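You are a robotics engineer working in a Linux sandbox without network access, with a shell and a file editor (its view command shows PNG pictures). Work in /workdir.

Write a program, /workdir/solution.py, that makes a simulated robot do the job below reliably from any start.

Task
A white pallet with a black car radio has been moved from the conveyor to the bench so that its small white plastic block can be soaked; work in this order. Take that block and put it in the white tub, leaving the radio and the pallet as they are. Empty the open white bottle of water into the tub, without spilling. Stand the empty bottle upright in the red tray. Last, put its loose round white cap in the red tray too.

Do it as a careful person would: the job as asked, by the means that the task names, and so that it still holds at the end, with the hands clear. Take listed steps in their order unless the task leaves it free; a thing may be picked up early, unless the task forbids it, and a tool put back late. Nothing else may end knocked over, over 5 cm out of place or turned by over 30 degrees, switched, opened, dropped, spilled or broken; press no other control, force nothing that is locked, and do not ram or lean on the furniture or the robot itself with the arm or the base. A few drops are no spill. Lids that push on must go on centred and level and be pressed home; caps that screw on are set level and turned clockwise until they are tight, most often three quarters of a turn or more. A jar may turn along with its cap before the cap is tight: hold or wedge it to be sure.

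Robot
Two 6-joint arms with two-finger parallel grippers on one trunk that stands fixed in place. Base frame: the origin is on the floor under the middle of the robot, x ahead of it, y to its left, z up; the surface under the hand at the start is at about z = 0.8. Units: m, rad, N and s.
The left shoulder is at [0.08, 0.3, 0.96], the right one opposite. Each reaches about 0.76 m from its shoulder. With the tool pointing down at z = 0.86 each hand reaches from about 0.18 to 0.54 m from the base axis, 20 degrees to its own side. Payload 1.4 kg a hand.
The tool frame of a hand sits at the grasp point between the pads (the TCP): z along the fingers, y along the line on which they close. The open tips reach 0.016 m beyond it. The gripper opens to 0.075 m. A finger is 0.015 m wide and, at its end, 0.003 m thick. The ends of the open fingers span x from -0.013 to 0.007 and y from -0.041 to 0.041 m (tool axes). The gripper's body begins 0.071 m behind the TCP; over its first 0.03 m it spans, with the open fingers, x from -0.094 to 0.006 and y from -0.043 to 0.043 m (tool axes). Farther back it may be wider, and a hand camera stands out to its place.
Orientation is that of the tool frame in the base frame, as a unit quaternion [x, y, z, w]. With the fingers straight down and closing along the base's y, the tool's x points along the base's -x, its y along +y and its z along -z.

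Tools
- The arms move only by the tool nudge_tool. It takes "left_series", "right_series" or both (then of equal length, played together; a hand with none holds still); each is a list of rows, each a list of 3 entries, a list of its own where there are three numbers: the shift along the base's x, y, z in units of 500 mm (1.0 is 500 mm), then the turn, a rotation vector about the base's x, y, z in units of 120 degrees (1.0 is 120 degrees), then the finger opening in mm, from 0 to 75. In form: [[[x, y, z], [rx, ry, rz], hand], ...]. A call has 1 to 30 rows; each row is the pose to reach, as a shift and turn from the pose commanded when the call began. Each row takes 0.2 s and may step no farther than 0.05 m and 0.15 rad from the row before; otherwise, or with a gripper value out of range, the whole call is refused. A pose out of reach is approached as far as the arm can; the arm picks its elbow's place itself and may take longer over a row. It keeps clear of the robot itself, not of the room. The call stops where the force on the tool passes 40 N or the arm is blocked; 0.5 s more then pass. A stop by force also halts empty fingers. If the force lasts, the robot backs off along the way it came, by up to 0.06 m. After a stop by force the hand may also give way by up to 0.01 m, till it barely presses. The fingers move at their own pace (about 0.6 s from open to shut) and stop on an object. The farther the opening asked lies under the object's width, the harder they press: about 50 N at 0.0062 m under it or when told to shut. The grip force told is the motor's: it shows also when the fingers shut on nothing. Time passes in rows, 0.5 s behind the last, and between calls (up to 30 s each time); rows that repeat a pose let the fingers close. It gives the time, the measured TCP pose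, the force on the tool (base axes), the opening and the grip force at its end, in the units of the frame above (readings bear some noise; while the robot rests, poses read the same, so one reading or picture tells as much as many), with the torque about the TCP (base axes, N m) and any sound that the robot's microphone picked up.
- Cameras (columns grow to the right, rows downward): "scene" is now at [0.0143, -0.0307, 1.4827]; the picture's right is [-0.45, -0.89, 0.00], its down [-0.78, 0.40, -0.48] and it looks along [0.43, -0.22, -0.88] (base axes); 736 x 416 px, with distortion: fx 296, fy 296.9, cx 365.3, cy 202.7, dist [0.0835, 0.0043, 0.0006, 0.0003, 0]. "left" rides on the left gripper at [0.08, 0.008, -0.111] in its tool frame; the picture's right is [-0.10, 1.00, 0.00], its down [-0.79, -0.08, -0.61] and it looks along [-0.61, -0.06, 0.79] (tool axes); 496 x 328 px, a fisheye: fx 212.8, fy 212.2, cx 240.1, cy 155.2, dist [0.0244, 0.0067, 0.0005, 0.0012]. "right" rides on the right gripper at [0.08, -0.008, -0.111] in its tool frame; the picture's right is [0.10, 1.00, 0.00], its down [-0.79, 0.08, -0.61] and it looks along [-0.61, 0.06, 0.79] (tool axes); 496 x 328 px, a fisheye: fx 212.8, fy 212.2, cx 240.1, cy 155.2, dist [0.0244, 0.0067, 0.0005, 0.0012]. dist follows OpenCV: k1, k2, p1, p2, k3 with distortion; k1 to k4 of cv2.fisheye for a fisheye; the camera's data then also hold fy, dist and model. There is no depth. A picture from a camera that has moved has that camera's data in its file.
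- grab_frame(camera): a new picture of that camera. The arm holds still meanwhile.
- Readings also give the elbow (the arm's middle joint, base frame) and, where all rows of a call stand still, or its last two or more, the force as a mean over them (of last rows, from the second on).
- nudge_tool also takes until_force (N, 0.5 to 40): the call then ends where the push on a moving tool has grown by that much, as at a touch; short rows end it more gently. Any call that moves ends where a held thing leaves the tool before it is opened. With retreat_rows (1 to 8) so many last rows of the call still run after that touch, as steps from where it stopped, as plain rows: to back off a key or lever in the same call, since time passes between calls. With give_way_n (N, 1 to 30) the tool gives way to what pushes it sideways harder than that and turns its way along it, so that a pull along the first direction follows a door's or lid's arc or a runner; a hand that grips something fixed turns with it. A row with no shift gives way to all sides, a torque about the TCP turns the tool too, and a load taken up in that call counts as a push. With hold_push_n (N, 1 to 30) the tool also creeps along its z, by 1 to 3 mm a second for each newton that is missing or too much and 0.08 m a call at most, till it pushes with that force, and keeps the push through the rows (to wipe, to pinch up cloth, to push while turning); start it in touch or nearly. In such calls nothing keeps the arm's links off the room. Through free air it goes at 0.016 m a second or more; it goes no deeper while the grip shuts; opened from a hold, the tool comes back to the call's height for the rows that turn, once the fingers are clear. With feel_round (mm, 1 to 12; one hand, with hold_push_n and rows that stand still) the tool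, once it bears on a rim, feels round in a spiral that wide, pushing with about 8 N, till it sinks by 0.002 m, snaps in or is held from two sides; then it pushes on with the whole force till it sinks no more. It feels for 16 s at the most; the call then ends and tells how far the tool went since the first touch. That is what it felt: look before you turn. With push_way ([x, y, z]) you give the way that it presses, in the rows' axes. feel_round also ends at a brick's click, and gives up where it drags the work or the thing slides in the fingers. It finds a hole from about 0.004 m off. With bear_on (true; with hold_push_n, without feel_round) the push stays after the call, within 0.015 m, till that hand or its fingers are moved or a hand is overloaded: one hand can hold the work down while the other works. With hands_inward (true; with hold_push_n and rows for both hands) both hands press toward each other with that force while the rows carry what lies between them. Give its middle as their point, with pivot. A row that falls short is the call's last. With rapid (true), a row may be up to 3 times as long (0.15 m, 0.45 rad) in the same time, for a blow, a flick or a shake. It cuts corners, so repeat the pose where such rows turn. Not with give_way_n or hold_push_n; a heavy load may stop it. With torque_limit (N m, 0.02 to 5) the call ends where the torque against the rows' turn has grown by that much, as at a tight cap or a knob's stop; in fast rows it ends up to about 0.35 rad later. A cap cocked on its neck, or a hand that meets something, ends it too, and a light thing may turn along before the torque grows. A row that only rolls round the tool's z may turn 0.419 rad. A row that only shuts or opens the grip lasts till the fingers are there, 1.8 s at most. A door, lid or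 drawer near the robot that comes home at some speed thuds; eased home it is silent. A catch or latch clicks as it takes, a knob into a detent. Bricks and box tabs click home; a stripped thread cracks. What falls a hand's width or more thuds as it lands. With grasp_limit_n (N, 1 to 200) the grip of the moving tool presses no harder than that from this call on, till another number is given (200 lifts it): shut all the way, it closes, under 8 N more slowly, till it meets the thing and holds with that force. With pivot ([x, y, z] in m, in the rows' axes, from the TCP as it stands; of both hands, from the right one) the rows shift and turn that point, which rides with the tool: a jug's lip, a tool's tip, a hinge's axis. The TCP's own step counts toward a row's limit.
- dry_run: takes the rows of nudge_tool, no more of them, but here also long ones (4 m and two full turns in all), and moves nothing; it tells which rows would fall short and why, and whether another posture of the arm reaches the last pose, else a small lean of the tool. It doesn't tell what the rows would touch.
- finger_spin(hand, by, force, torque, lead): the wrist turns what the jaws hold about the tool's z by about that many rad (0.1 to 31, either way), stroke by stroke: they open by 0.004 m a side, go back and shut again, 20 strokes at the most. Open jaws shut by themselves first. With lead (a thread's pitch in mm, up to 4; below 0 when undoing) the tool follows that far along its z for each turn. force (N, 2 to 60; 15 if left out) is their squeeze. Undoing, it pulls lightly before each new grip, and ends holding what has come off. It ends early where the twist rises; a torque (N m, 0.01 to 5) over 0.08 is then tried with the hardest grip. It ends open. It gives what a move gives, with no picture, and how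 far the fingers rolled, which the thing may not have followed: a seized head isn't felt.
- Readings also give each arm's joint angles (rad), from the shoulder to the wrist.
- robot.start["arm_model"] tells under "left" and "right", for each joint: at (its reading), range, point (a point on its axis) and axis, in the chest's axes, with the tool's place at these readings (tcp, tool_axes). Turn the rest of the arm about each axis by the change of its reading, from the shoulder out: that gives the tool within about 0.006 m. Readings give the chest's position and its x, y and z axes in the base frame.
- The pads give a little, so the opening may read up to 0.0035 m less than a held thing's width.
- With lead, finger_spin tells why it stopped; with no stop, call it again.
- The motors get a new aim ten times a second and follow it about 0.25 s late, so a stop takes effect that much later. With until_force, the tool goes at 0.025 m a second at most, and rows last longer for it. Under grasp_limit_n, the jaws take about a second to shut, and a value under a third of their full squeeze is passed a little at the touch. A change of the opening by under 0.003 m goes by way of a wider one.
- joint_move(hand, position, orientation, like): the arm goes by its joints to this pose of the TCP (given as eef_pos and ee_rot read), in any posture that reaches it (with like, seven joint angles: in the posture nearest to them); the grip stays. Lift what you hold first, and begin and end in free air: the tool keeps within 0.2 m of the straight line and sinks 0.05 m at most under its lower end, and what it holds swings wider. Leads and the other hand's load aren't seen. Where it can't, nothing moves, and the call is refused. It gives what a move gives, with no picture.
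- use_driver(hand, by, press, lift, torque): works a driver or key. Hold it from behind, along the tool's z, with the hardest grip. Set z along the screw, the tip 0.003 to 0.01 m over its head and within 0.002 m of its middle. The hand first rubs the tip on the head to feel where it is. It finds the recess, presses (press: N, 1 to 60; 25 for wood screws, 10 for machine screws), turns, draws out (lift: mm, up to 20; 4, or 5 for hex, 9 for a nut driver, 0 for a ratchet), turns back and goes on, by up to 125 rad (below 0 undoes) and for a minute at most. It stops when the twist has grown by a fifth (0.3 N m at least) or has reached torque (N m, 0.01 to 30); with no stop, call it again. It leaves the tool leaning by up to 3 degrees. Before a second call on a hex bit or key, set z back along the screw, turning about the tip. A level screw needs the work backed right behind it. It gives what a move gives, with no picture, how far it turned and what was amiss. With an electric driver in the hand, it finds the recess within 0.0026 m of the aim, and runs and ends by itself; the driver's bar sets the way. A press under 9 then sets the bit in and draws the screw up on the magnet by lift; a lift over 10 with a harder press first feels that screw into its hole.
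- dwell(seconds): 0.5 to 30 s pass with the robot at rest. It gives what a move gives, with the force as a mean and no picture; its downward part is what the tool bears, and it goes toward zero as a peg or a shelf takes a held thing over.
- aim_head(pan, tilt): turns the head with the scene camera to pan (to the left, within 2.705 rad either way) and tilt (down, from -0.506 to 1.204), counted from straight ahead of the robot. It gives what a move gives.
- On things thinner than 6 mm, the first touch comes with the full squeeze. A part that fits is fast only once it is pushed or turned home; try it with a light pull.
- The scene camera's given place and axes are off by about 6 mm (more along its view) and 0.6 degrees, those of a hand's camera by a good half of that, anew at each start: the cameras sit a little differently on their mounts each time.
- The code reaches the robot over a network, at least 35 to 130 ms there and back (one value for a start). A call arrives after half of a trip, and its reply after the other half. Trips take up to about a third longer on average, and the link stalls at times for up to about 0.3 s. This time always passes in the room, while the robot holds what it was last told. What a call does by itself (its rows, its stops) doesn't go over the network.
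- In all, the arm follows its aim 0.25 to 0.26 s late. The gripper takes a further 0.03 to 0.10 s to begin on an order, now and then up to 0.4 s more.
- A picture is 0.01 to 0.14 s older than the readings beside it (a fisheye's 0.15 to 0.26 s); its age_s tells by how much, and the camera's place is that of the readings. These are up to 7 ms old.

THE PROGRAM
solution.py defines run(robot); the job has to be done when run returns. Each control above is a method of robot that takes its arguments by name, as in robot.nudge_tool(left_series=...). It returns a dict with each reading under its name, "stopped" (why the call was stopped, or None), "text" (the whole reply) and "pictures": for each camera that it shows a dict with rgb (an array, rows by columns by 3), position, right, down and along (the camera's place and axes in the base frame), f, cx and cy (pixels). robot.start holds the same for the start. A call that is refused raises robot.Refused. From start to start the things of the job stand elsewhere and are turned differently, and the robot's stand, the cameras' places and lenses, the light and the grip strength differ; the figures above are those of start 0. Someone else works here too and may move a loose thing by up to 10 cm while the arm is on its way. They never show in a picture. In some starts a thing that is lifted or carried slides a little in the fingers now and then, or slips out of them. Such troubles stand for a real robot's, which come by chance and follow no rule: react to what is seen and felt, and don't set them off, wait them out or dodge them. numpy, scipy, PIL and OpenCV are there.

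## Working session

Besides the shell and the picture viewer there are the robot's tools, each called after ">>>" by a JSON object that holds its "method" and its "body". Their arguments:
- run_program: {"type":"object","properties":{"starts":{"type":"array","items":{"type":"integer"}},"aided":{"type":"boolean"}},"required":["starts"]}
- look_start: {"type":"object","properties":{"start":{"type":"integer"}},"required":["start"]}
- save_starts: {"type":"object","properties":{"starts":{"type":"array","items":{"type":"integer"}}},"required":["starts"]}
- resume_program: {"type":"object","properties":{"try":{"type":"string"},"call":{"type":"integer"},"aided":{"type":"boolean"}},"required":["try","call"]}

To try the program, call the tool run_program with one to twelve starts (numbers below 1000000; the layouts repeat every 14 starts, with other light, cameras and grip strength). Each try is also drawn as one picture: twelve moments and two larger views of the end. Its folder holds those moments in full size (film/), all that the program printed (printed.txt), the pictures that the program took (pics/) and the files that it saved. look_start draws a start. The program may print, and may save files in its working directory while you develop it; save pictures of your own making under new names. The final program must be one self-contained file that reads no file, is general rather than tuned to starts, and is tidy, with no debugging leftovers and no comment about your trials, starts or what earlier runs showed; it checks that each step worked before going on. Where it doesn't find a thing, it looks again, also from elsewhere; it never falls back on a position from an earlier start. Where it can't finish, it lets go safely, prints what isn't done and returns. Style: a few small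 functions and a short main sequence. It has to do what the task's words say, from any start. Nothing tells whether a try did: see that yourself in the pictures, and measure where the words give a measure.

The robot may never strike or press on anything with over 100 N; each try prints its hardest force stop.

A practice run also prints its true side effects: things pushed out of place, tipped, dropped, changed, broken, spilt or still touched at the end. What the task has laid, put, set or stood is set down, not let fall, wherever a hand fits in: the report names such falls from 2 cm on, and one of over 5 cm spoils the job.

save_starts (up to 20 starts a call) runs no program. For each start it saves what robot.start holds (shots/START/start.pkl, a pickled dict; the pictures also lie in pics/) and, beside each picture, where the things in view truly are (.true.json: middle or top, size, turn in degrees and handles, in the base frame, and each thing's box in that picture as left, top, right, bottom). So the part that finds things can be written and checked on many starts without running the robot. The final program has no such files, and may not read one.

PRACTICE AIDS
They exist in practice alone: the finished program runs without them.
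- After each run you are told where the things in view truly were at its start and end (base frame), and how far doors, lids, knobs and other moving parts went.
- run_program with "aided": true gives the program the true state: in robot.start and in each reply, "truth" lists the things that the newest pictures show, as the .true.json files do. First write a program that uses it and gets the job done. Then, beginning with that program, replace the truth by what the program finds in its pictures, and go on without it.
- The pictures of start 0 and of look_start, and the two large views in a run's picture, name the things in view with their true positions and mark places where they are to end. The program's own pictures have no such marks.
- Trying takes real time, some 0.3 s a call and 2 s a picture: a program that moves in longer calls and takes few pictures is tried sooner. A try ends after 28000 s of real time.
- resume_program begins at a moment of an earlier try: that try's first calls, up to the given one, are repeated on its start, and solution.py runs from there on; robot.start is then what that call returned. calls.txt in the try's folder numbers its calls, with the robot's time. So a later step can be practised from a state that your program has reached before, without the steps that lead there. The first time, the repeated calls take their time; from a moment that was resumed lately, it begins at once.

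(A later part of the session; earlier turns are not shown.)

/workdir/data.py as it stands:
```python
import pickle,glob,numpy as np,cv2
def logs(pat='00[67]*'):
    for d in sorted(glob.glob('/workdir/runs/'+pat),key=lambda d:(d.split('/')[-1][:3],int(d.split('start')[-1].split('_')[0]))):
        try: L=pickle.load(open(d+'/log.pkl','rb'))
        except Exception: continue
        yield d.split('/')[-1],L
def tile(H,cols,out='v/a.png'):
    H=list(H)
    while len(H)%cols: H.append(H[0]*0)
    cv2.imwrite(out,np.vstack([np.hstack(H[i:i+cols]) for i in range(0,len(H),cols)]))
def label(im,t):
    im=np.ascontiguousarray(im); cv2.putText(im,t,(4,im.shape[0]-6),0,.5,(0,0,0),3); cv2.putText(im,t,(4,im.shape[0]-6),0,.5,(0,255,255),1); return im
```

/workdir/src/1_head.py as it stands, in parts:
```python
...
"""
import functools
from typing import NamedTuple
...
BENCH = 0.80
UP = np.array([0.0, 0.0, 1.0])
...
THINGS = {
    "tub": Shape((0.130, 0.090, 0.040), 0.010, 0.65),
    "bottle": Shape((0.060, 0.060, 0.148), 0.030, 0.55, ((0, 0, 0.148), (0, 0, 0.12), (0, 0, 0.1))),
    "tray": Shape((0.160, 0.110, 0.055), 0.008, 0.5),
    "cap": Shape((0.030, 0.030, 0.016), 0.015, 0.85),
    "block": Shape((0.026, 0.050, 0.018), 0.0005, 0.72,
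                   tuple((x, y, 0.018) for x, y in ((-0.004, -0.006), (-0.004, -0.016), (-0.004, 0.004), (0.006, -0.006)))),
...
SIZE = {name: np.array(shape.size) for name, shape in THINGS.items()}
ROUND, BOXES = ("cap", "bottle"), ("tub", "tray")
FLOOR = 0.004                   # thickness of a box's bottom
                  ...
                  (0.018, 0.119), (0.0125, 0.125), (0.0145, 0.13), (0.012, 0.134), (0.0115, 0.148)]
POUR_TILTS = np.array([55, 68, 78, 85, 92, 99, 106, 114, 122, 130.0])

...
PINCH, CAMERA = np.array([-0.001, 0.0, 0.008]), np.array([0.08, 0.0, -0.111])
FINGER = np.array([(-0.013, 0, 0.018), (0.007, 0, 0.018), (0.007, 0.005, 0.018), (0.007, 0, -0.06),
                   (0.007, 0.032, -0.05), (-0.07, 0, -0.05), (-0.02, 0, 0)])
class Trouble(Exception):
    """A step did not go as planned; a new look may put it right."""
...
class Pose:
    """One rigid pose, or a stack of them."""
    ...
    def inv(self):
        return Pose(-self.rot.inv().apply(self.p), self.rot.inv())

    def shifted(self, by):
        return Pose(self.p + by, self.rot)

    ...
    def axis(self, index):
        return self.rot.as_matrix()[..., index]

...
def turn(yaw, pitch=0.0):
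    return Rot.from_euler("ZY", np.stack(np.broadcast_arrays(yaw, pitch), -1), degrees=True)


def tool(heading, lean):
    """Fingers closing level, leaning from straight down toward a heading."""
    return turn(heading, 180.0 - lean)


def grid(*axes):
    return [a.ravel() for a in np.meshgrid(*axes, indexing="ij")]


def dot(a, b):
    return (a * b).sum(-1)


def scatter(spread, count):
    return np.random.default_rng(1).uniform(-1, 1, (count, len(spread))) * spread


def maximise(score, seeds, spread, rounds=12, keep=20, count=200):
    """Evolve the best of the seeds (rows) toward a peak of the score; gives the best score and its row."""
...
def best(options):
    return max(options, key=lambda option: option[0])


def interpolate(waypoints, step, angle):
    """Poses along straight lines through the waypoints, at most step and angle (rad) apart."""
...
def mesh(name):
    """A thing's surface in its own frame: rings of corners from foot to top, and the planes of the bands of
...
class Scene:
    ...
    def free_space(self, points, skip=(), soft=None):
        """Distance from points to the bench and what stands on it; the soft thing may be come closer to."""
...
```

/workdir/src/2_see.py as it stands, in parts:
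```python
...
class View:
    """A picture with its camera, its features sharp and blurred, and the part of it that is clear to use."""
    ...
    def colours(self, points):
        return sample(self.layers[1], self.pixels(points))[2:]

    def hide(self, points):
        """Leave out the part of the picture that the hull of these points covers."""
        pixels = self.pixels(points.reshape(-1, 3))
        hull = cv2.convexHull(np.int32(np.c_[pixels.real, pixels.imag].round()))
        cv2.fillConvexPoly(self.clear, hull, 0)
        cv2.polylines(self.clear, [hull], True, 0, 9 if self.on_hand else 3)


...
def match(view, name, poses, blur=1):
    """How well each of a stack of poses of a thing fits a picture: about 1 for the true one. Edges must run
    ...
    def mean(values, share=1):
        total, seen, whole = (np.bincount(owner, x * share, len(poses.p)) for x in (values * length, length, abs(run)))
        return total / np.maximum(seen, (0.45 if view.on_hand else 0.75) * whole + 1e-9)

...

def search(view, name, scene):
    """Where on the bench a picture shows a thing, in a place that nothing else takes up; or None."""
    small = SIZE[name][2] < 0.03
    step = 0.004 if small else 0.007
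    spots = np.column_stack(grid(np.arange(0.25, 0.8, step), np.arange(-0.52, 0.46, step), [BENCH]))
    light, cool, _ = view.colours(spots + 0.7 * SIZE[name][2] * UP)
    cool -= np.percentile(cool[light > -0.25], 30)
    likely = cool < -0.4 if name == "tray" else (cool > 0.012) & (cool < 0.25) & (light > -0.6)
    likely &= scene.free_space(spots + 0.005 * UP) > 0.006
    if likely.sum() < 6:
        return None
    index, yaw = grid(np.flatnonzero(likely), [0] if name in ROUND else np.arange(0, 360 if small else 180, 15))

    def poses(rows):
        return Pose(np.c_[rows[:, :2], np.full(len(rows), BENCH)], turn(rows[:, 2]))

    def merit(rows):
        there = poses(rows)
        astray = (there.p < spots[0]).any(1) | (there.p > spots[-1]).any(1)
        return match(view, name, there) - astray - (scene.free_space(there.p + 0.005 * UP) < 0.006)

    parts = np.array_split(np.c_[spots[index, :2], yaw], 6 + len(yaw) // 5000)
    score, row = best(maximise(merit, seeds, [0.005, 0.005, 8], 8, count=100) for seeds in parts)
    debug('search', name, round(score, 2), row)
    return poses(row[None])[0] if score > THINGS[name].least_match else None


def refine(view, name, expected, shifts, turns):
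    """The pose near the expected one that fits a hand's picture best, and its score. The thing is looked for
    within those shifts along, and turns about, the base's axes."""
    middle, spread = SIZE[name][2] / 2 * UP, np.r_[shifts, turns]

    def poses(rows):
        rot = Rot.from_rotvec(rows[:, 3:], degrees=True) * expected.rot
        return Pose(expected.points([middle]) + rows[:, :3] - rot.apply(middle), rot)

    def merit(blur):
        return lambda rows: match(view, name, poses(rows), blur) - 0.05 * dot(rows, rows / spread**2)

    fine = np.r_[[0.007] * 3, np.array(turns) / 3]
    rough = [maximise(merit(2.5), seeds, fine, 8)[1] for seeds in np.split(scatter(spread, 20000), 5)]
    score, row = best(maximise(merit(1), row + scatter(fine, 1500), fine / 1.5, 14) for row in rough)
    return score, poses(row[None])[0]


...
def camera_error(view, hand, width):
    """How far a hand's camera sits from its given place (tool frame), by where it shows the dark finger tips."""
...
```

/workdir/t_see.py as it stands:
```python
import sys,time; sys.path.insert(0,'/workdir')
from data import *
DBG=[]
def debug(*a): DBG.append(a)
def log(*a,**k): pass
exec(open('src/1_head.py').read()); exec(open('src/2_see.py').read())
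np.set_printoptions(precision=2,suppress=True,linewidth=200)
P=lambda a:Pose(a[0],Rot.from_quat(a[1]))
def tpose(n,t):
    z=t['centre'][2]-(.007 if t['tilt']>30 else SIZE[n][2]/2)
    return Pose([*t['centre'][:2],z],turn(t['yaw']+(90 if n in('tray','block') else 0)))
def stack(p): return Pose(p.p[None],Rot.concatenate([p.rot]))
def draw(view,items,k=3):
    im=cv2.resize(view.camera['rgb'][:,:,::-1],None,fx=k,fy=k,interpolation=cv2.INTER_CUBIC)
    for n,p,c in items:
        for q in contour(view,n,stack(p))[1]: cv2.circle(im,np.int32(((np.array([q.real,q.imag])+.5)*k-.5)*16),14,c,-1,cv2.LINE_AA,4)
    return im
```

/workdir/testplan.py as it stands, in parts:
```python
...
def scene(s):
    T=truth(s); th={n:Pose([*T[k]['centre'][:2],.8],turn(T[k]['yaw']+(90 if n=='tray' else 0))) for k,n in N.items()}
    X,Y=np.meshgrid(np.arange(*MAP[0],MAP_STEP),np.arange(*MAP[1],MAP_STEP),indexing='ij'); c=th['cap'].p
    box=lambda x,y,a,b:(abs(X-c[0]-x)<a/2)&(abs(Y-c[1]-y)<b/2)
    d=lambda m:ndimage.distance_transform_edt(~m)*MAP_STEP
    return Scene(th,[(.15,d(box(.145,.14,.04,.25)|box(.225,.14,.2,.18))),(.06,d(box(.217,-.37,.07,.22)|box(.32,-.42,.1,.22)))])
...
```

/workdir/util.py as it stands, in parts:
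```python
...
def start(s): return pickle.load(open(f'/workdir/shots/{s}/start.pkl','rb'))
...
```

View /workdir/v/a.png

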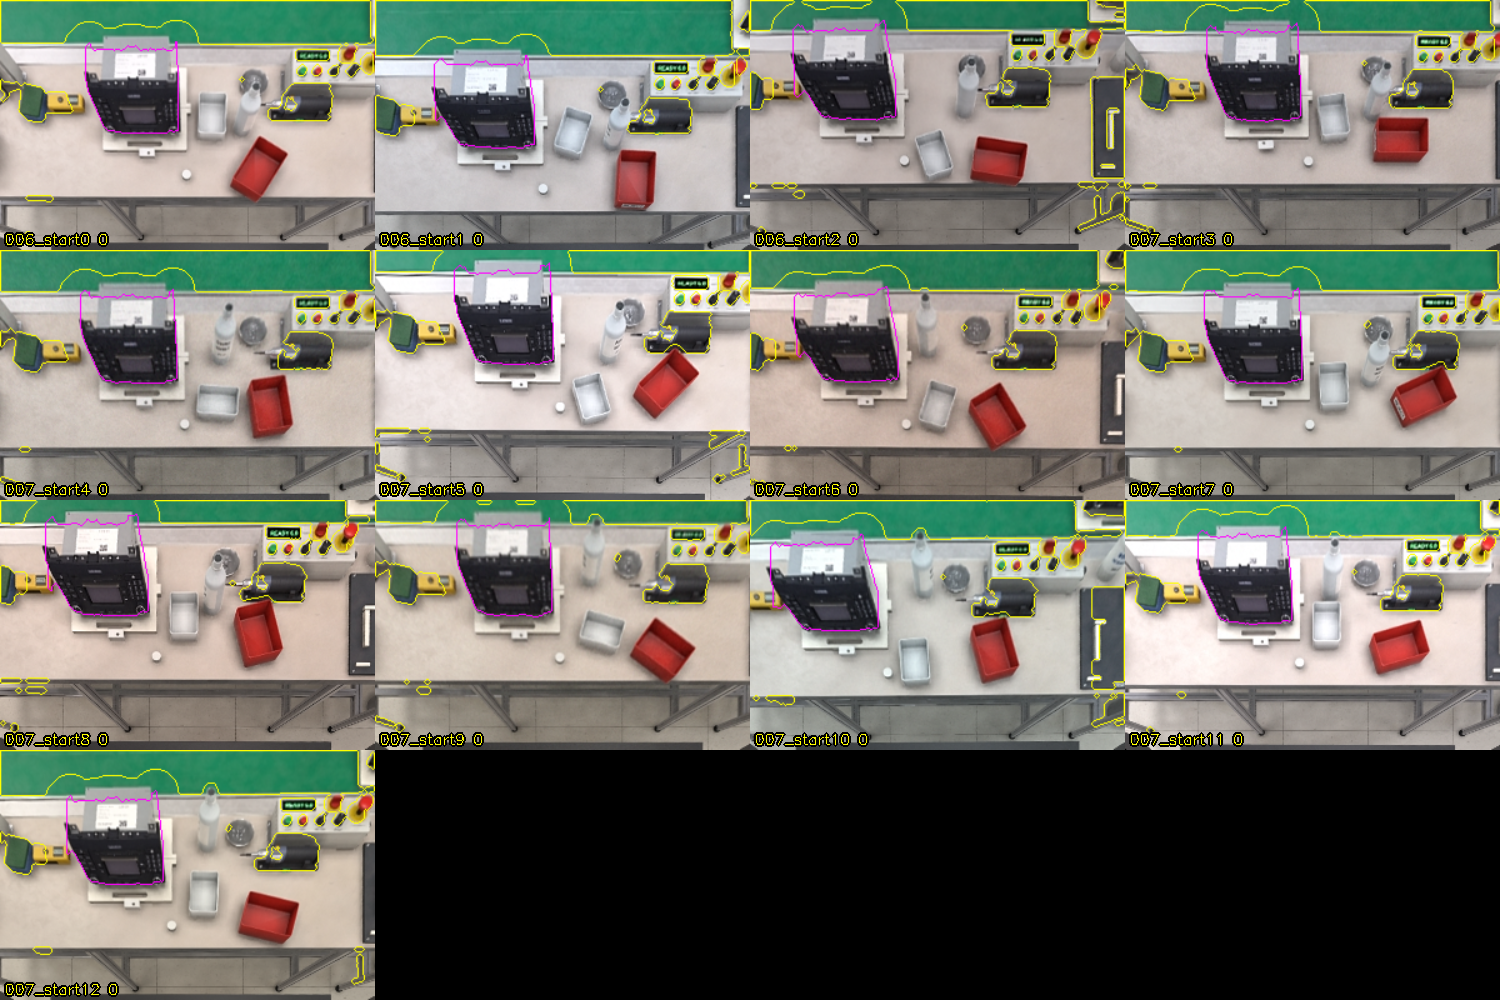

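```bash
cd /workdir; python3 - <<'E'
h=open('src/1_head.py').read()
h=h.replace('0.015, 0.85)','0.015, 0.92)').replace('0.0005, 0.72,','0.0005, 0.75,')
open('src/1_head.py','w').write(h)
s=open('src/2_see.py').read()
a=s.index('def search('); b=s.index('def refine(')
s=s[:a]+'''def search(view, name, scene):
    """Where on the bench a picture shows a thing, or None. Small things lie clear of all else."""
    small = name in FLAT
    step = 0.004 if small else 0.007
    spots = np.column_stack(grid(np.arange(0.25, 0.8, step), np.arange(-0.52, 0.46, step), [BENCH]))

    def possible(places):
        within = ((places >= spots[0]) & (places <= spots[-1])).all(1)
        return within & (scene.free_space(places + 0.005 * UP) > 0.006) if small else within

    def poses(rows):
        return Pose(np.c_[rows[:, :2], np.full(len(rows), BENCH)], turn(rows[:, 2]))

    def merit(rows):
        return match(view, name, poses(rows)) - ~possible(poses(rows).p)

    light, cool, _ = view.colours(spots + 0.7 * SIZE[name][2] * UP)
    cool -= np.percentile(cool[light > -0.25], 30)
    likely = possible(spots) & (cool < -0.4 if name == "tray" else (cool > 0.012) & (cool < 0.25) & (light > -0.6))
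    if likely.sum() < 6:
        return None
    index, yaw = grid(np.flatnonzero(likely), [0] if name in ROUND else np.arange(0, 360 if small else 180, 15))
    parts = np.array_split(np.c_[spots[index, :2], yaw], 6 + len(yaw) // 5000)
    score, row = best(maximise(merit, seeds, [0.005, 0.005, 8], 8, count=100) for seeds in parts)
    debug('search', name, round(score, 2), row)
    return poses(row[None])[0] if score > THINGS[name].least_match else None


'''+s[b:]
open('src/2_see.py','w').write(s)
h=open('src/1_head.py').read()
h=h.replace('ROUND, BOXES = ("cap", "bottle"), ("tub", "tray")','ROUND, FLAT, BOXES = ("cap", "bottle"), ("cap", "block"), ("tub", "tray")')
open('src/1_head.py','w').write(h)
E
cat > src/3_arm.py <<'E'
# ---------------------------------------------------------------- arms

class Arm:
    """One arm, with its readings put right by what the hands' cameras last saw."""

    def __init__(self, robot, scene, side):
        self.robot, self.scene, self.side, self.sign = robot, scene, side, 1 if side == "left" else -1
        self.reply, self.opening, self.twist = robot.start, 75, Rot.identity()
        self.held, self.grip, self.taken_at = None, None, None      # the grip is the thing's pose in the tool frame
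        self.parking = Pose([0.30, 0.55 * self.sign, 1.05], tool(45.0 * self.sign, 40.0))
        self.camera_error = camera_error(View(robot.start["pictures"][side]), self.reading(), self.width())

    def reading(self):
        return Pose(self.reply[self.side + "_eef_pos"], Rot.from_quat(self.reply[self.side + "_ee_rot"]))

    def pose(self):
        return self.reading().shifted(self.scene.offset) * Pose(np.zeros(3), self.twist)

    def width(self):
        return self.reply[self.side + "_width"]

    def view(self):
        """A new picture from the hand without the fingers, and the pose of the hand that it is placed by."""
        hand = self.reading().shifted(self.scene.offset)
        picture = self.robot.grab_frame(camera=self.side)["pictures"][self.side]
        view = View(picture, self.scene.offset + hand.rot.apply(self.camera_error))
        for side in (-1, 1):
            view.hide(hand.points((FINGER + [0, self.width() / 2, 0]) * [1, side, 1]))
        return view, hand

    def move(self, *waypoints, step=0.03, angle=0.1, rest=0, **options):
        """Go from the measured pose through the waypoints; this also takes up the joints' sag."""
        origin = self.pose()
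        path = interpolate([origin, *waypoints] + [waypoints[-1]] * rest, step, angle)
        for first in range(0, len(path.p), 30):
            part = path[first:first + 30]
            shifts = (part.p - origin.p) / 0.5
            turns = (part.rot * origin.rot.inv()).as_rotvec(degrees=True) / 120
            rows = [[s.tolist(), t.tolist(), self.opening] for s, t in zip(shifts, turns)]
            self.reply = self.robot.nudge_tool(**{self.side + "_series": rows}, **options)
            origin = part[-1]
            self.check_hold()
            if self.reply["stopped"]:
                raise Trouble(f"the {self.side} arm was stopped: {self.reply['stopped']}")

    def settle(self, goal, within=0.003, at_most=0.015):
        if np.linalg.norm(self.pose().p - goal.p) > within:
            self.move(goal, step=0.015)
        debug('settled', (self.pose().p - goal.p) * 1000)
        if np.linalg.norm(self.pose().p - goal.p) > at_most:
            raise Trouble(f"the {self.side} hand does not get to its place")

    def set_opening(self, opening, **options):
        self.opening = opening
        self.move(self.pose(), rest=2, **options)

    def check_hold(self):
        if self.held and not -0.007 < self.width() - SIZE[self.held][1] < 0.006:
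            lost, self.held = self.held, None
            raise Trouble(f"the {lost} is not in the fingers")

    def posture(self, hand):
        """For a stack of tool poses: the margin to the joints' limits (rad) and points along the wrist."""
        base, upper, fore = self.scene.offset + [0.06, 0.3 * self.sign, 0.96], 0.264, 0.2523
        wrist = hand.p + hand.rot.apply([-0.0436, 0.0, -0.1665])
        out = (wrist - base) * [1, 1, 0]
        out /= np.linalg.norm(out, axis=1, keepdims=True)
        across, fingers, back = np.cross(UP, out), hand.axis(2), -hand.axis(0)
        pitch = np.arctan2(-fingers[:, 2], dot(fingers, out))
        top = out * np.sin(pitch)[:, None] + UP * np.cos(pitch)[:, None]
        yaw = np.arcsin(np.clip(dot(fingers, across), -1, 1))
        roll = np.arctan2(dot(back, np.cross(top, fingers)), dot(back, top))
        knuckle = wrist - 0.074 * np.cross(across, top)
        r, h = dot(knuckle - base, out) - 0.02, knuckle[:, 2] - base[2]
        span = np.hypot(r, h)
        rise = np.arctan2(h, r) + np.arccos(np.clip((upper**2 + span**2 - fore**2) / (2 * upper * span), -1, 1))
        droop = np.arctan2(upper * np.sin(rise) - h, r - upper * np.cos(rise)) + 0.24
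        elbow = base + out * (0.02 + upper * np.cos(rise))[:, None] + UP * upper * np.sin(rise)[:, None]
        margin = np.min([1.536 - abs(pitch - droop), 1.45 - abs(yaw), 2.06 - abs(roll),
                         10 * (upper + fore - span), 2.9 - rise - droop], axis=0)
        links = [wrist + 0.05 * top, (wrist + knuckle) / 2, knuckle, 0.7 * knuckle + 0.3 * elbow]
        return margin, np.stack(links, 1)


def hand_balls(opening, held=None, grip=None):
    """The hand, its camera and what it holds as balls (x, y, z, radius) in the tool frame."""
    finger = [(0.013, 0.003, (-0.009, 0.003)), (0.0, 0.005, (0.002, -0.014)), (-0.01, 0.006, (0.001, -0.022)),
              (-0.02, 0.007, (0.0, -0.034)), (-0.035, 0.010, (-0.003, -0.025, -0.047)),
              (-0.052, 0.013, (-0.006, -0.033, -0.06, -0.082))]
    balls = [(x, side * (opening / 2 + r - 0.001), z, r) for z, r, xs in finger for x in xs for side in (-1, 1)]
    balls += [(x, y, -0.07, 0.015) for x in (-0.008, -0.044, -0.08) for y in (-0.03, 0.0, 0.03)]
    balls += [(-0.083, 0, -0.09, 0.015), (-0.044, 0, -0.1, 0.032), (-0.044, 0, -0.15, 0.034)]
    balls += [(x, 0, -0.122, 0.01) for x in (0.01, 0.035, 0.06)] + [(0.087, 0, -0.121, 0.022)]
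    if held == "bottle":
        balls += [(*p, 0.012) for p in grip.points(turn(np.arange(0, 360, 90)).apply([0.02, 0, 0.01]))]
        balls += [(*p, 0.03) for p in grip.points(np.outer([0.03, 0.06, 0.09], UP))]
    elif held:
        balls += [(*p, 0.013) for p in grip.points([(0, side * (SIZE[held][1] / 2 - 0.013), 0.009) for side in (-1, 1)])]
    return np.array(balls)


# ---------------------------------------------------------------- planning

def clearance(scene, arm, hands, balls, enough=0.03, **options):
    """Room round the arm for a stack of tool poses, less a toll near the joints' limits."""
    margin, links = arm.posture(hands)
    room = np.full(len(margin), -1.0)
    ok = margin > 0
    if ok.any():
        points = np.concatenate([hands[ok].points(balls[:, :3]), links[ok]], 1)
        radii = np.r_[balls[:, 3], [0.042] * links.shape[1]]
        room[ok] = (scene.free_space(points, **options) - radii).min(1)
    return np.minimum(room, enough) - 0.08 * np.maximum(0.2 - margin, 0) + 0.004 * np.clip(margin - 0.8, -1, 0)


def grip_for(name, lean):
    """The pose in the tool frame of an upright thing that is taken at such a lean."""
    rot = tool(0.0, lean).inv()
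    spot = {"bottle": [0, 0, 0.085], "cap": [0, 0, 0.014], "block": [-0.003, 0, 0.014]}[name]
    return Pose(PINCH * (name in FLAT) - rot.apply(spot), rot)


def plan_grasp(scene, arm, name):
    """The merit of the best way to take a thing, its tool pose and its grip."""
    thing = scene.things[name]
    low, liked, high = {"bottle": (56, 65, 80), "cap": (15, 25, 50), "block": (15, 38, 50)}[name]
    headings = np.arange(-120, 121, 5.0) if name in ROUND else thing.yaw() + np.array([0.0, 180.0])
    heading, lean = grid(headings, np.arange(low, high + 1, 3.0))
    grips = grip_for(name, lean)
    hands = Pose(np.tile(thing.p, (len(lean), 1)), turn(heading)) * grips.inv()
    balls = hand_balls(OPENING[name] / 1000)
    merit = np.minimum(clearance(scene, arm, hands, balls, skip=[name]),
                       clearance(scene, arm, hands.shifted(-0.05 * hands.axis(2)), balls, skip=[name]) + 0.005)
    merit -= 3e-4 * abs(lean - liked)
    return merit.max(), hands[merit.argmax()], grips[merit.argmax()]


def plan_release(scene, arm, name, grip, box):
    """The merit and tool pose of the best way to set a flat thing down in a box. It may be tipped a little."""
    limits = np.array([*(SIZE[box][:2] / 2 - 0.022), 0.003, 150, 15, 20])
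    balls = hand_balls(SIZE[name][1] + 0.008, name, grip)

    def hands(rows):
        x, y, lift, heading, bank, rock = np.clip(rows, -limits, limits).T
        rot = Rot.from_euler("ZXY", np.c_[heading, bank, rock], degrees=True)
        edge = abs(rot.as_matrix()[:, 2, :2]) @ SIZE[name][:2] / 2
        return Pose(scene.things[box].points(np.c_[x, y, FLOOR + 0.003 + lift + edge]), rot) * grip.inv()

    def merit(rows):
        poses = hands(rows)
        room = np.minimum(clearance(scene, arm, poses, balls, skip=[name], soft=box),
                          clearance(scene, arm, poses.shifted(0.06 * UP), balls, skip=[name]))
        height, off_centre = (poses * grip).p[:, 2] - BENCH - FLOOR, np.hypot(rows[:, 0], rows[:, 1])
        return room - 0.5 * height - 0.02 * off_centre - 5e-5 * abs(rows[:, 4:]).sum(1)

    value, row = maximise(merit, scatter(limits, 3000), limits / 3)
    return value, hands(row[None])[0]


def plan_stand(scene, arm):
    """The tool pose that stands the held bottle in that corner of the tray which leaves the cap most room."""
    options, headings = [], np.arange(-110, 111, 5.0)
    for foot in scene.things["tray"].points(np.column_stack(grid([-0.032, 0.032], [-0.007, 0.007], [FLOOR]))):
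        hands = Pose(np.tile(foot, (len(headings), 1)), turn(headings)) * arm.grip.inv()
        merit = np.min([clearance(scene, arm, hands.shifted(by), hand_balls(0.075), skip=["bottle"])
                        for by in (0, 0.07 * UP, -0.06 * hands.axis(2))], axis=0)
        later = copy.copy(scene)
        later.things = {**scene.things, "bottle": Pose(foot, turn(0.0))}
        for_cap = plan_release(later, arm, "cap", grip_for("cap", 25.0), "tray")[0]
        options.append((min(merit.max(), for_cap) + 0.1 * merit.max(), hands[merit.argmax()]))
    debug('stand', [round(option[0], 3) for option in options])
    return best(options)[1]


def plan_look(scene, arm, box, then):
    """A tool pose, near the next one, from which the hand's camera sees a box beside the held bottle."""
    steepest = max(arm.grip.inv().lean() - 38, 25)
    heading, lean, side, distance = grid(np.arange(-100, 101, 10.0), steepest + np.arange(0, 11, 5), [-1, 1], [0.26, 0.3, 0.34])
    rot = tool(heading, lean)
    ray = np.c_[np.full(len(side), -0.234), 0.544 * side, np.full(len(side), 0.803)]
    hands = Pose(scene.things[box].p + 0.03 * UP - rot.apply(CAMERA + distance[:, None] * ray), rot)
    merit = clearance(scene, arm, hands, hand_balls(0.06, "bottle", arm.grip), enough=0.05, skip=["bottle"])
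    merit -= 0.05 * np.linalg.norm(hands.p - then.p, axis=1) + 0.005 * (hands.rot * then.rot.inv()).magnitude()
    debug('look', heading[merit.argmax()], lean[merit.argmax()], side[merit.argmax()], distance[merit.argmax()], merit.max())
    return hands[merit.argmax()]


def plan_pour(scene, arm):
    """Tool poses that tip the held bottle step by step with its mouth low over the tub."""
    tub, heights = scene.things["tub"], np.arange(0.1, 0.2, 0.01)
    ways, sides = np.arange(-180, 180, 10.0), np.r_[-55:-14:10, 15:56:10]
    way, side, tilt, height = grid(ways, sides, POUR_TILTS, heights)
    rot = turn(way, tilt) * turn(side)
    throw = np.interp(tilt, [55, 80, 105, 125], [0.0, 0.02, 0.02, 0.003])
    mouths = tub.p + height[:, None] * UP - throw[:, None] * turn(way).apply([1.0, 0, 0])
    hands = Pose(mouths - rot.apply(SIZE["bottle"][2] * UP), rot) * arm.grip.inv()
    room = clearance(scene, arm, hands, hand_balls(0.06, "bottle", arm.grip), skip=["bottle"])
    costs = (height + 5 * np.maximum(0.027 - room, 0)).reshape(-1, len(POUR_TILTS), len(heights))
    level, cost = costs.argmin(2), costs.min(2)
    way, side = grid(ways, sides)
    pick = np.argmin(cost.mean(1) + 0.5 * cost.max(1) + 0.03 * np.sin(np.radians(way - tub.yaw()))**2 + 2e-4 * abs(side))
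    debug('pour', way[pick], side[pick], heights[level[pick]], cost[pick].max())
    if cost[pick].max() > 0.33:
        raise Trouble("there is no room to pour")
    return [hands[np.ravel_multi_index((pick, k, n), costs.shape)] for k, n in enumerate(level[pick])]


def travel(scene, arm, goal):
    """Take the hand to a pose in the open by the lowest path that is well clear."""
    here, balls, paths = arm.pose(), hand_balls(arm.width(), arm.held, arm.grip), []
    for level, inward in zip(*grid(np.arange(0.88, 1.15, 0.03), [-0.06, 0.0, 0.06, 0.12])):
        rise, drop = (end.shifted(max(level - end.p[2], 0) * UP) for end in (here, goal))
        across = interpolate([rise, drop], 0.02, 0.05)
        waypoints = [here, rise, across[len(across.p) // 2].shifted([-inward, 0, 0]), drop, goal]
        room = [clearance(scene, arm, interpolate(leg, 0.02, 0.1), balls, enough=0.05, skip=[arm.held]).min()
                for leg in (waypoints, waypoints[1:-1])]
        paths.append((sum(room) - 0.03 * (level + abs(inward)), waypoints, room))
    _, waypoints, room = best(paths)
    debug('travel', np.array(room), waypoints[2].p)
    for last, waypoint in zip(waypoints, waypoints[1:]):
        if waypoint.p is not last.p and not np.allclose(waypoint.p, last.p) or (waypoint.rot * last.rot.inv()).magnitude() > 0.01:
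            arm.move(waypoint)
E
python3 - <<'E'
h=open('/workdir/src/1_head.py').read()
h=h.replace('import functools','import copy\nimport functools')
h=h.replace('POUR_TILTS =','OPENING = {"block": 75, "cap": 60, "bottle": 75}        # mm, on the way to each\nPOUR_TILTS =')
open('/workdir/src/1_head.py','w').write(h)
E
cat > t_hand.py <<'E'
exec(open('t_see.py').read())
from util import start
def setup(n,l):
    st=start(int(n.split('start')[1])); side=l['side']
    ce=camera_error(View(st['pictures'][side]),Pose(st[side+'_eef_pos'],Rot.from_quat(st[side+'_ee_rot'])),st[side+'_width'])
    hand=P(l['hand']); v=View(l['pic'],hand.rot.apply(ce))
    for s in (-1,1): v.hide(hand.points((FINGER+[0,l['width']/2,0])*[1,s,1]))
    return v,hand
def work(a):
    n,i,l=a; name=l['name']; t=tpose(name,l['truth'][name]); t0=time.time()
    v,hand=setup(n,l)
    if l['held'] and l['held']!=name:
        g=P(l['grip'])
        if l['held']=='block': g=g*Pose([0,0,0],turn(90.))
        v.hide((hand*g).points(1.15*mesh(l['held'])[0]))
    if name!='bottle' and l['held']!='bottle': v.hide(tpose('bottle',l['truth']['bottle']).points(mesh('bottle')[0]*[1.3,1.3,1]))
    rng=np.random.default_rng(i); d=rng.uniform(-1,1,3)*[.025,.025,.01]
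    if l['held']==name: 
        t=P(l['expected']); s,q=refine(v,name,t,[.012,.012,.02],[10,10,1]); away=0
    else:
        s,q=refine(v,name,t.shifted(d),[.045,.045,.025],[7,7,9])
        fw=hand.axis(2)*[1,1,0]; fw/=np.linalg.norm(fw); sd=np.cross(UP,fw)
        v2=copy.copy(v); v2.clear=v.clear.copy(); v2.hide(q.points(mesh(name)[0]))
        away=max(refine(v2,name,t.shifted(dd),[.045,.045,.025],[7,7,9])[0] for dd in (sd*.08,-sd*.08))
    fix=t*q.inv()*hand
    im=draw(v,[(name,q,(0,255,255))],1); im[v.clear==0]//=2
    return dict(away=away,n=n,i=i,tag=l['tag'],name=name,s=s,im=label(im,f'{n[4:]} {i} {l["tag"]} {name} {s:.2f}'),off=(fix.p-hand.p)*1000,twb=(fix.rot*hand.rot.inv()).as_rotvec(degrees=True),twt=(hand.rot.inv()*fix.rot).as_rotvec(degrees=True),t=time.time()-t0,held=l['held'])
if __name__=='__main__':
    from multiprocessing import Pool
    jobs=[(n,i,l) for n,L in logs(sys.argv[1]) for i,l in enumerate(L) if l['tag']=='sight' and l['held']!='bottle' or l['name']=='bottle' and l['tag'] in('held',) and l['expected'][0][2]>.83]
    R=Pool(2).map(work,jobs); pickle.dump(R,open('v/hand.pkl','wb'))
    np.set_printoptions(precision=0,suppress=True)
    for r in R: print(f"{r['n'][4:]:8}{r['i']:3} {r['tag'][0]} {r['name']:7}{r['s']:.2f} {r['away']:.2f}",r['off'],r['twb'],r['twt'])
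    print(np.mean([r['t'] for r in R]))
E
time OMP_NUM_THREADS=1 python3 t_hand.py '00[67]*'
```

```text
start0    1 s block  1.34 0.80 [-4.  4.  1.] [ 3.  1. -3.] [-0.  1.  5.]
start0    2 s block  1.31 0.84 [-23.  29.  -0.] [ 2.  2. -4.] [1. 2. 5.]
start0    4 s block  1.36 0.60 [-2.  7.  1.] [ 1.  1. -5.] [3. 1. 5.]
start0    5 s block  1.33 0.89 [-4.  2.  1.] [ 2.  1. -4.] [1. 1. 5.]
start0    7 s block  1.35 0.53 [-3.  3.  1.] [ 3.  0. -4.] [0. 1. 5.]
start0    8 s block  1.29 0.85 [-3.  3.  2.] [ 3.  1. -4.] [0. 1. 5.]
start1    1 s block  1.40 0.66 [-1.  5.  2.] [ 4. -0. -1.] [-2. -0.  3.]
start1    2 s block  1.34 0.77 [0. 2. 1.] [ 3.  1. -2.] [-1.  1.  4.]
start1    4 s tub    0.99 0.27 [-10.   3.  -1.] [ 6. -2. -2.] [ 0. -5.  4.]
start1    9 s bottle 0.53 0.16 [-10.   4.  -2.] [-2.  0. -1.] [ 2. -0. -1.]
start1   10 s bottle 0.61 0.15 [-10.   4.  -4.] [-3. -0.  1.] [ 0. -1. -3.]
start1   11 s bottle 0.76 0.36 [-6.  4. -3.] [-3. -1. -2.] [ 3. -2. -2.]
start1   13 s bottle 0.52 0.18 [-2.  7. -2.] [-3.  2. -3.] [ 4.  0. -2.]
start1   14 s bottle 0.65 0.22 [-3.  3.  0.] [-3.  1. -1.] [ 2. -0. -3.]
start1   15 s bottle 0.63 0.34 [-6.  3.  2.] [-3.  5. -0.] [ 2.  4. -4.]
start1   16 h bottle 0.48 0.00 [-2.  1. -0.] [-2. -0.  0.] [ 0. -1. -2.]
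start1   21 h bottle 0.68 0.00 [0. 0. 1.] [-4.  4. -0.] [5. 2. 0.]
start1   28 s cap    1.20 0.18 [-4. -3.  2.] [-1.  0. -2.] [1. 0. 1.]
start1   29 s cap    1.03 0.52 [-4. -1.  0.] [-1.  1. -3.] [2. 1. 2.]
start1   31 s tray   0.81 -0.02 [-2.  1.  8.] [-0.  1.  5.] [ 0.  1. -5.]
start2    1 s block  1.31 0.66 [-3. -1.  8.] [-0.  2. -1.] [1. 2. 0.]
start2    2 s block  1.29 0.81 [-4.  2.  6.] [-1.  1. -1.] [2. 1. 0.]
start2    4 s tub    1.01 0.21 [-5.  7.  5.] [-4. -2. -1.] [-0. -4.  1.]
start2    9 s bottle 0.86 0.39 [  8.  -8. -12.] [-0.  7.  1.] [-4.  4.  5.]
start2   10 s bottle 0.88 0.38 [  6.  -7. -14.] [ 1.  6. -0.] [-2.  2.  6.]
start2   11 s bottle 0.79 0.34 [  3.  -9. -16.] [0. 6. 1.] [-3.  3.  5.]
start2   12 h bottle 0.60 0.00 [ -2.  -5. -15.] [0. 2. 0.] [-1.  1.  2.]
start2   17 h bottle 0.74 0.00 [-12.  10.  -4.] [ 3. -3.  0.] [-4. -0.  1.]
start2   24 s cap    1.09 0.50 [  4. -21.  -4.] [-1.  2. -0.] [-0.  2.  0.]
start2   25 s cap    1.01 0.49 [  4. -16.  -6.] [-2.  2. -0.] [-0.  3.  0.]
start2   27 s tray   1.25 0.04 [-4. -7. -2.] [-1.  6. -3.] [-2.  2.  6.]
start3    3 s block  1.16 0.64 [-1.  4.  0.] [-1.  0.  1.] [ 0.  0. -2.]
start3    4 s block  1.03 1.06 [-0.  0.  3.] [-2. 10.  1.] [ 0. 10. -1.]
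start3    7 s tub    1.03 0.31 [-6.  5. -3.] [1. 0. 1.] [-1.  1. -0.]
start3   12 s bottle 0.49 0.15 [-4.  3.  9.] [ 1. -3. -0.] [-1. -2.  2.]
start3   13 s bottle 0.62 0.33 [-8.  3.  9.] [ 1. -3.  3.] [-3. -2.  0.]
start3   14 s bottle 0.72 0.38 [-6.  4. 12.] [ 2.  0. -0.] [-1.  1.  2.]
start3   16 h bottle 0.77 0.00 [-4.  4. 12.] [ 1. -2.  0.] [-1. -1.  2.]
start3   22 h bottle 0.79 0.00 [ 3. -8. 10.] [ 1. -1. -0.] [-2. -0.  0.]
start3   29 s cap    1.22 0.23 [-3.  7.  7.] [ 1. -1.  3.] [-2. -1. -3.]
start3   30 s cap    1.11 0.31 [-8.  9.  7.] [ 0. -2.  1.] [-0. -2. -1.]
start3   33 s tray   1.29 0.10 [-2.  1.  8.] [ 0. -2.  1.] [ 0. -2. -1.]
start4    3 s block  1.31 0.83 [-0.  4.  1.] [ 1.  2. -0.] [-1.  2.  1.]
start4    4 s block  1.26 0.82 [-3.  1. -1.] [2. 2. 0.] [-1.  2.  1.]
start4    7 s tub    1.18 0.37 [ 0.  3. -3.] [ 3. -1.  1.] [-3. -1.  1.]
start4   12 s bottle 0.43 0.21 [-5. -7. -8.] [-3. -2.  2.] [-0. -2. -3.]
start4   13 s bottle 0.68 0.18 [-1. -1. -3.] [-3.  0. -0.] [ 2. -0. -2.]
start4   14 s bottle 0.74 0.26 [-4. -0. -7.] [-3.  1.  1.] [ 1.  0. -3.]
start4   16 h bottle 0.64 0.00 [-2.  0. -5.] [-2.  1.  0.] [ 1.  1. -2.]
start4   22 h bottle 0.93 0.00 [-2.  4. -2.] [-1. -1.  0.] [-0. -1. -0.]
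start4   29 s cap    1.20 0.40 [  5. -10.   3.] [-1. -0. -0.] [-0.  1.  0.]
start4   30 s cap    1.06 0.38 [ 6. -8.  2.] [-2. -1.  1.] [-0.  2. -1.]
start4   33 s tray   1.29 -0.03 [-4. -1. -3.] [-2.  1.  2.] [ 0.  1. -3.]
start5    3 s block  1.28 0.86 [ -2.  11. -11.] [ 2.  5. -1.] [-1.  5.  2.]
start5    4 s block  1.11 0.97 [ -4.   8. -11.] [ 2.  5. -1.] [-1.  5.  2.]
start5    7 s tub    1.00 0.22 [  6.  17. -13.] [ 4.  4. -1.] [ 2.  4. -2.]
start5   12 s bottle 0.42 0.21 [-4. -2. -6.] [ 1.  1. -2.] [1. 1. 2.]
start5   13 s bottle 0.64 0.39 [-2. -2. -4.] [0. 3. 0.] [-1.  3.  1.]
start5   14 s bottle 0.70 0.32 [-3. -2. -6.] [1. 2. 0.] [-1.  2.  1.]
start5   16 h bottle 0.51 0.00 [-8.  0. -4.] [-0. -4.  0.] [ 0. -4. -1.]
start5   22 h bottle 0.76 0.00 [ 5. -4. -2.] [ 0.  2. -0.] [-2. -1.  1.]
start5   29 s cap    1.15 0.29 [ -0. -10.   1.] [-1.  2. -0.] [-1.  1.  1.]
start5   30 s cap    0.86 0.32 [ 0. -9.  1.] [-2.  0. -2.] [0. 2. 2.]
start5   33 s tray   1.32 0.17 [-4.  4.  1.] [-0. -1. -1.] [ 0. -1.  1.]
start6    3 s block  1.38 0.72 [-3. -2.  4.] [-0. -0.  2.] [-1. -0. -2.]
start6    4 s block  1.36 0.88 [-3. -2.  3.] [-1.  1.  1.] [-0.  1. -2.]
start6    7 s tub    1.16 0.22 [1. 6. 1.] [-1.  0.  2.] [-1. -1. -2.]
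start6   12 s bottle 0.79 0.31 [ 1. -7. -5.] [ 0.  5. -0.] [-2.  3.  4.]
start6   13 s bottle 0.89 0.40 [  1. -10. -10.] [3. 3. 1.] [-3. -1.  3.]
start6   14 s bottle 0.83 0.47 [ -3. -10. -11.] [ 3.  3. -2.] [ 0. -1.  5.]
start6   16 h bottle 0.67 0.00 [-5. -5. -8.] [-1.  3.  0.] [-0.  3.  1.]
start6   22 h bottle 0.80 0.00 [ 7. -7.  0.] [-3.  1. -0.] [-2.  1.  0.]
start6   29 s cap    1.04 0.34 [  0. -14.   1.] [-1.  2. -1.] [-1.  2.  2.]
start6   30 s cap    0.85 0.47 [  2. -15.  -0.] [-1.  2.  3.] [-3.  2. -2.]
start6   33 s tray   1.31 -0.02 [-5. -3. -0.] [ 2.  2. -2.] [-1.  1.  4.]
start7    3 s block  1.35 0.59 [-0.  3.  2.] [ 1.  1. -1.] [0. 1. 1.]
start7    4 s block  1.33 0.72 [-3.  0.  2.] [ 1.  1. -1.] [-0.  1.  1.]
start7    7 s tub    1.05 0.30 [ 0.  6. -1.] [-0. -1. -0.] [-1. -0.  1.]
start7   12 s bottle 0.68 0.20 [-5. -0. -1.] [-3. -1.  1.] [ 1. -1. -3.]
start7   13 s bottle 0.76 0.46 [-1. -2.  5.] [-3.  2.  4.] [-2.  2. -4.]
start7   14 s bottle 0.71 0.42 [-2. -1.  4.] [-2.  3.  2.] [-1.  2. -4.]
start7   16 h bottle 0.71 0.00 [-3.  2.  2.] [-2. -0. -0.] [ 1. -1. -2.]
start7   22 h bottle 1.05 0.00 [-4.  1.  2.] [-1. -3. -0.] [ 3.  2. -1.]
start7   29 s cap    1.20 0.58 [-2. -2.  1.] [-1.  0.  1.] [ 1. -0. -2.]
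start7   30 s cap    1.14 0.68 [-3.  0.  2.] [-1.  1. -1.] [2. 0. 0.]
start7   33 s tray   1.31 0.23 [-4.  3.  3.] [-1.  1.  2.] [-0. -0. -3.]
start8    3 s block  1.38 0.76 [-5.  2. -2.] [-1.  2.  1.] [-0.  2. -1.]
start8    4 s block  1.27 0.82 [-4.  0. -1.] [-0.  2.  0.] [ 0.  2. -1.]
start8    7 s tub    1.07 0.57 [-2. 10. -2.] [-1.  2.  1.] [ 1. -1. -2.]
start8   12 s bottle 0.58 0.29 [-9.  1.  1.] [-1. -3.  0.] [ 0. -3. -1.]
start8   13 s bottle 0.76 0.45 [-9.  2.  3.] [-1. -2.  0.] [ 0. -2. -1.]
start8   14 s bottle 0.77 0.42 [-6.  1.  5.] [-1. -1. -1.] [ 1. -1. -0.]
start8   16 h bottle 0.79 0.00 [-3. -1.  7.] [-1. -0. -0.] [ 0. -0. -1.]
start8   22 h bottle 0.72 0.00 [ 3. -6.  4.] [-1.  4. -0.] [3. 3. 1.]
start8   29 s cap    1.15 0.57 [-2.  0.  6.] [ 1. -1. -1.] [ 1. -1.  1.]
start8   30 s cap    1.07 0.36 [-2. -1.  6.] [ 1.  0. -1.] [-0. -1.  2.]
start8   33 s tray   1.30 0.09 [-6. -3.  7.] [ 1. -3.  4.] [-3. -3. -2.]
start9    3 s block  1.35 0.69 [-2.  0.  5.] [-2.  0.  3.] [-0.  0. -4.]
start9    4 s block  1.40 0.80 [-17.   8.   4.] [-3.  0.  3.] [ 0.  0. -4.]
start9    6 s block  1.45 0.55 [-3. -0.  5.] [-2. -0.  4.] [-1. -0. -5.]
start9    7 s block  1.29 0.86 [-3. -2.  5.] [-2. -1.  4.] [-1. -0. -4.]
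start9   10 s tub    1.18 0.22 [-7. -1.  1.] [-2. -1.  3.] [-1. -2. -3.]
start9   15 s bottle 0.72 0.38 [4. 0. 2.] [-0.  0. -0.] [0. 0. 0.]
start9   16 s bottle 0.67 0.31 [-2.  0.  0.] [-1.  1. -2.] [1. 1. 1.]
start9   17 s bottle 0.72 0.31 [-2. -0. -2.] [ 1. -0.  0.] [-1. -1.  0.]
start9   19 h bottle 0.59 0.00 [-0. -0. -3.] [ 3. -2.  0.] [-0. -4.  0.]
start9   25 h bottle 0.83 0.00 [-1.  1. -0.] [-0. -1. -0.] [-1. -0.  0.]
start9   32 s cap    1.15 0.55 [3. 0. 6.] [ 0. -0. -1.] [ 0. -0.  1.]
start9   33 s cap    1.07 0.51 [-3.  3.  4.] [-0. -2.  2.] [-0. -2. -2.]
start9   36 s tray   1.25 0.11 [-3. -1.  0.] [-1.  0. -2.] [2. 1. 2.]
start10   3 s block  1.32 0.91 [-1.  1.  1.] [-2.  1.  2.] [ 0.  1. -2.]
start10   4 s block  1.23 0.87 [-2.  2.  1.] [-2.  2.  2.] [-0.  2. -2.]
start10   7 s tub    1.12 0.20 [ 1. 11.  3.] [-1.  0.  2.] [-0. -1. -2.]
start10  12 s bottle 0.67 0.19 [-9.  0.  4.] [ 0. -3. -1.] [ 1. -3. -1.]
start10  13 s bottle 0.75 0.36 [-2.  1. 10.] [-2.  1.  1.] [ 0.  2. -2.]
start10  14 s bottle 0.86 0.45 [-8. -3.  3.] [-0. -2. -1.] [ 2. -2. -1.]
start10  16 h bottle 0.71 0.00 [-3. -2.  5.] [-1. -1.  0.] [ 0.  0. -1.]
start10  22 h bottle 0.91 0.00 [-2. -2.  7.] [1. 1. 0.] [0. 1. 0.]
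start10  29 s cap    0.85 0.31 [-1. -1.  4.] [ 1. -1.  1.] [ 1. -1. -1.]
start10  30 s cap    0.62 0.34 [-0. -5.  5.] [ 1. -2.  1.] [ 1. -1. -1.]
start10  33 s tray   1.29 0.03 [-6.  0.  7.] [ 1. -2.  3.] [-2. -2. -2.]
start11   3 s block  1.30 0.89 [-4.  5. -7.] [2. 4. 0.] [-2.  4.  1.]
start11   4 s block  1.18 0.81 [-3.  4. -9.] [ 2.  2. -2.] [-1.  2.  3.]
start11   7 s tub    0.96 0.39 [  4.  18. -11.] [ 2.  3. -1.] [ 3.  3. -0.]
start11  12 s bottle 0.74 0.38 [-2. -3. 11.] [ 2. -0.  1.] [-2. -1.  0.]
start11  13 s bottle 0.95 0.33 [-5. -2. 12.] [-1.  2.  1.] [-1.  2.  0.]
start11  14 s bottle 0.99 0.36 [-9. -6.  8.] [ 2. -1. -0.] [-0. -3.  1.]
start11  17 s bottle 0.69 0.28 [ 1. -6. 10.] [ 2. -0.  2.] [-3. -1. -0.]
start11  18 s bottle 1.00 0.40 [-2. -2. 14.] [-1.  2.  2.] [-2.  2. -0.]
start11  19 s bottle 0.95 0.33 [-6. -4. 10.] [0. 1. 0.] [-1.  0.  0.]
start11  21 h bottle 1.00 0.00 [-2. -5. 10.] [ 2. -0.  0.] [-1. -2.  1.]
start11  27 h bottle 0.65 0.00 [-3. -5. 11.] [1. 1. 0.] [-1.  1.  1.]
start11  34 s cap    1.19 0.36 [-7.  4.  6.] [ 2. -1.  1.] [-2. -1.  0.]
start11  35 s cap    1.13 0.34 [-8.  7.  9.] [2. 0. 1.] [-2. -0.  0.]
start11  38 s tray   1.05 0.03 [ -7. -10.  20.] [ 4. -9. -2.] [10. -1.  1.]
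start12   3 s block  1.34 0.64 [-3.  2.  0.] [ 1.  1. -2.] [0. 1. 2.]
start12   4 s block  1.28 0.80 [-4.  2. -0.] [ 1.  1. -2.] [1. 1. 2.]
start12   7 s tub    1.15 0.32 [-0.  8. -2.] [ 0. -3. -1.] [-1.  0.  2.]
start12  12 s bottle 0.70 0.20 [-9. -3.  5.] [ 1. -2. -1.] [ 1. -2.  0.]
start12  13 s bottle 0.87 0.39 [-7. -2.  8.] [-1.  0. -1.] [ 1.  1. -0.]
start12  14 s bottle 0.92 0.42 [-6. -3.  6.] [-0. -0. -1.] [ 1. -0. -0.]
start12  16 h bottle 0.82 0.00 [-2. -2.  7.] [-1.  1. -0.] [ 0.  2. -0.]
start12  22 h bottle 1.18 0.00 [-2.  1.  7.] [-0. -0.  0.] [ 0.  0. -0.]
start12  29 s cap    1.22 0.41 [-5.  4.  4.] [ 1. -0. -1.] [-0. -1.  2.]
start12  30 s cap    1.18 0.29 [-8.  5.  4.] [ 1. -0.  1.] [-1. -1. -1.]
start12  33 s tray   1.33 0.27 [-1. -3.  5.] [ 1. -2.  0.] [ 1. -1. -1.]
3.2693715830371803
real	4m9.082s
user	7m36.498s
sys	0m14.709s
```

```bash
cd /workdir; python3 - <<'E'
from data import *
R=pickle.load(open('v/hand.pkl','rb'))
want=[('start11',38),('start1',31),('start10',30),('start3',4),('start4',12),('start5',12),('start1',16),('start5',16),('start11',7)]
tile([r['im'] for w in want for r in R if (r['n'][4:],r['i'])==w],3)
E
```

```text
(no output)
```

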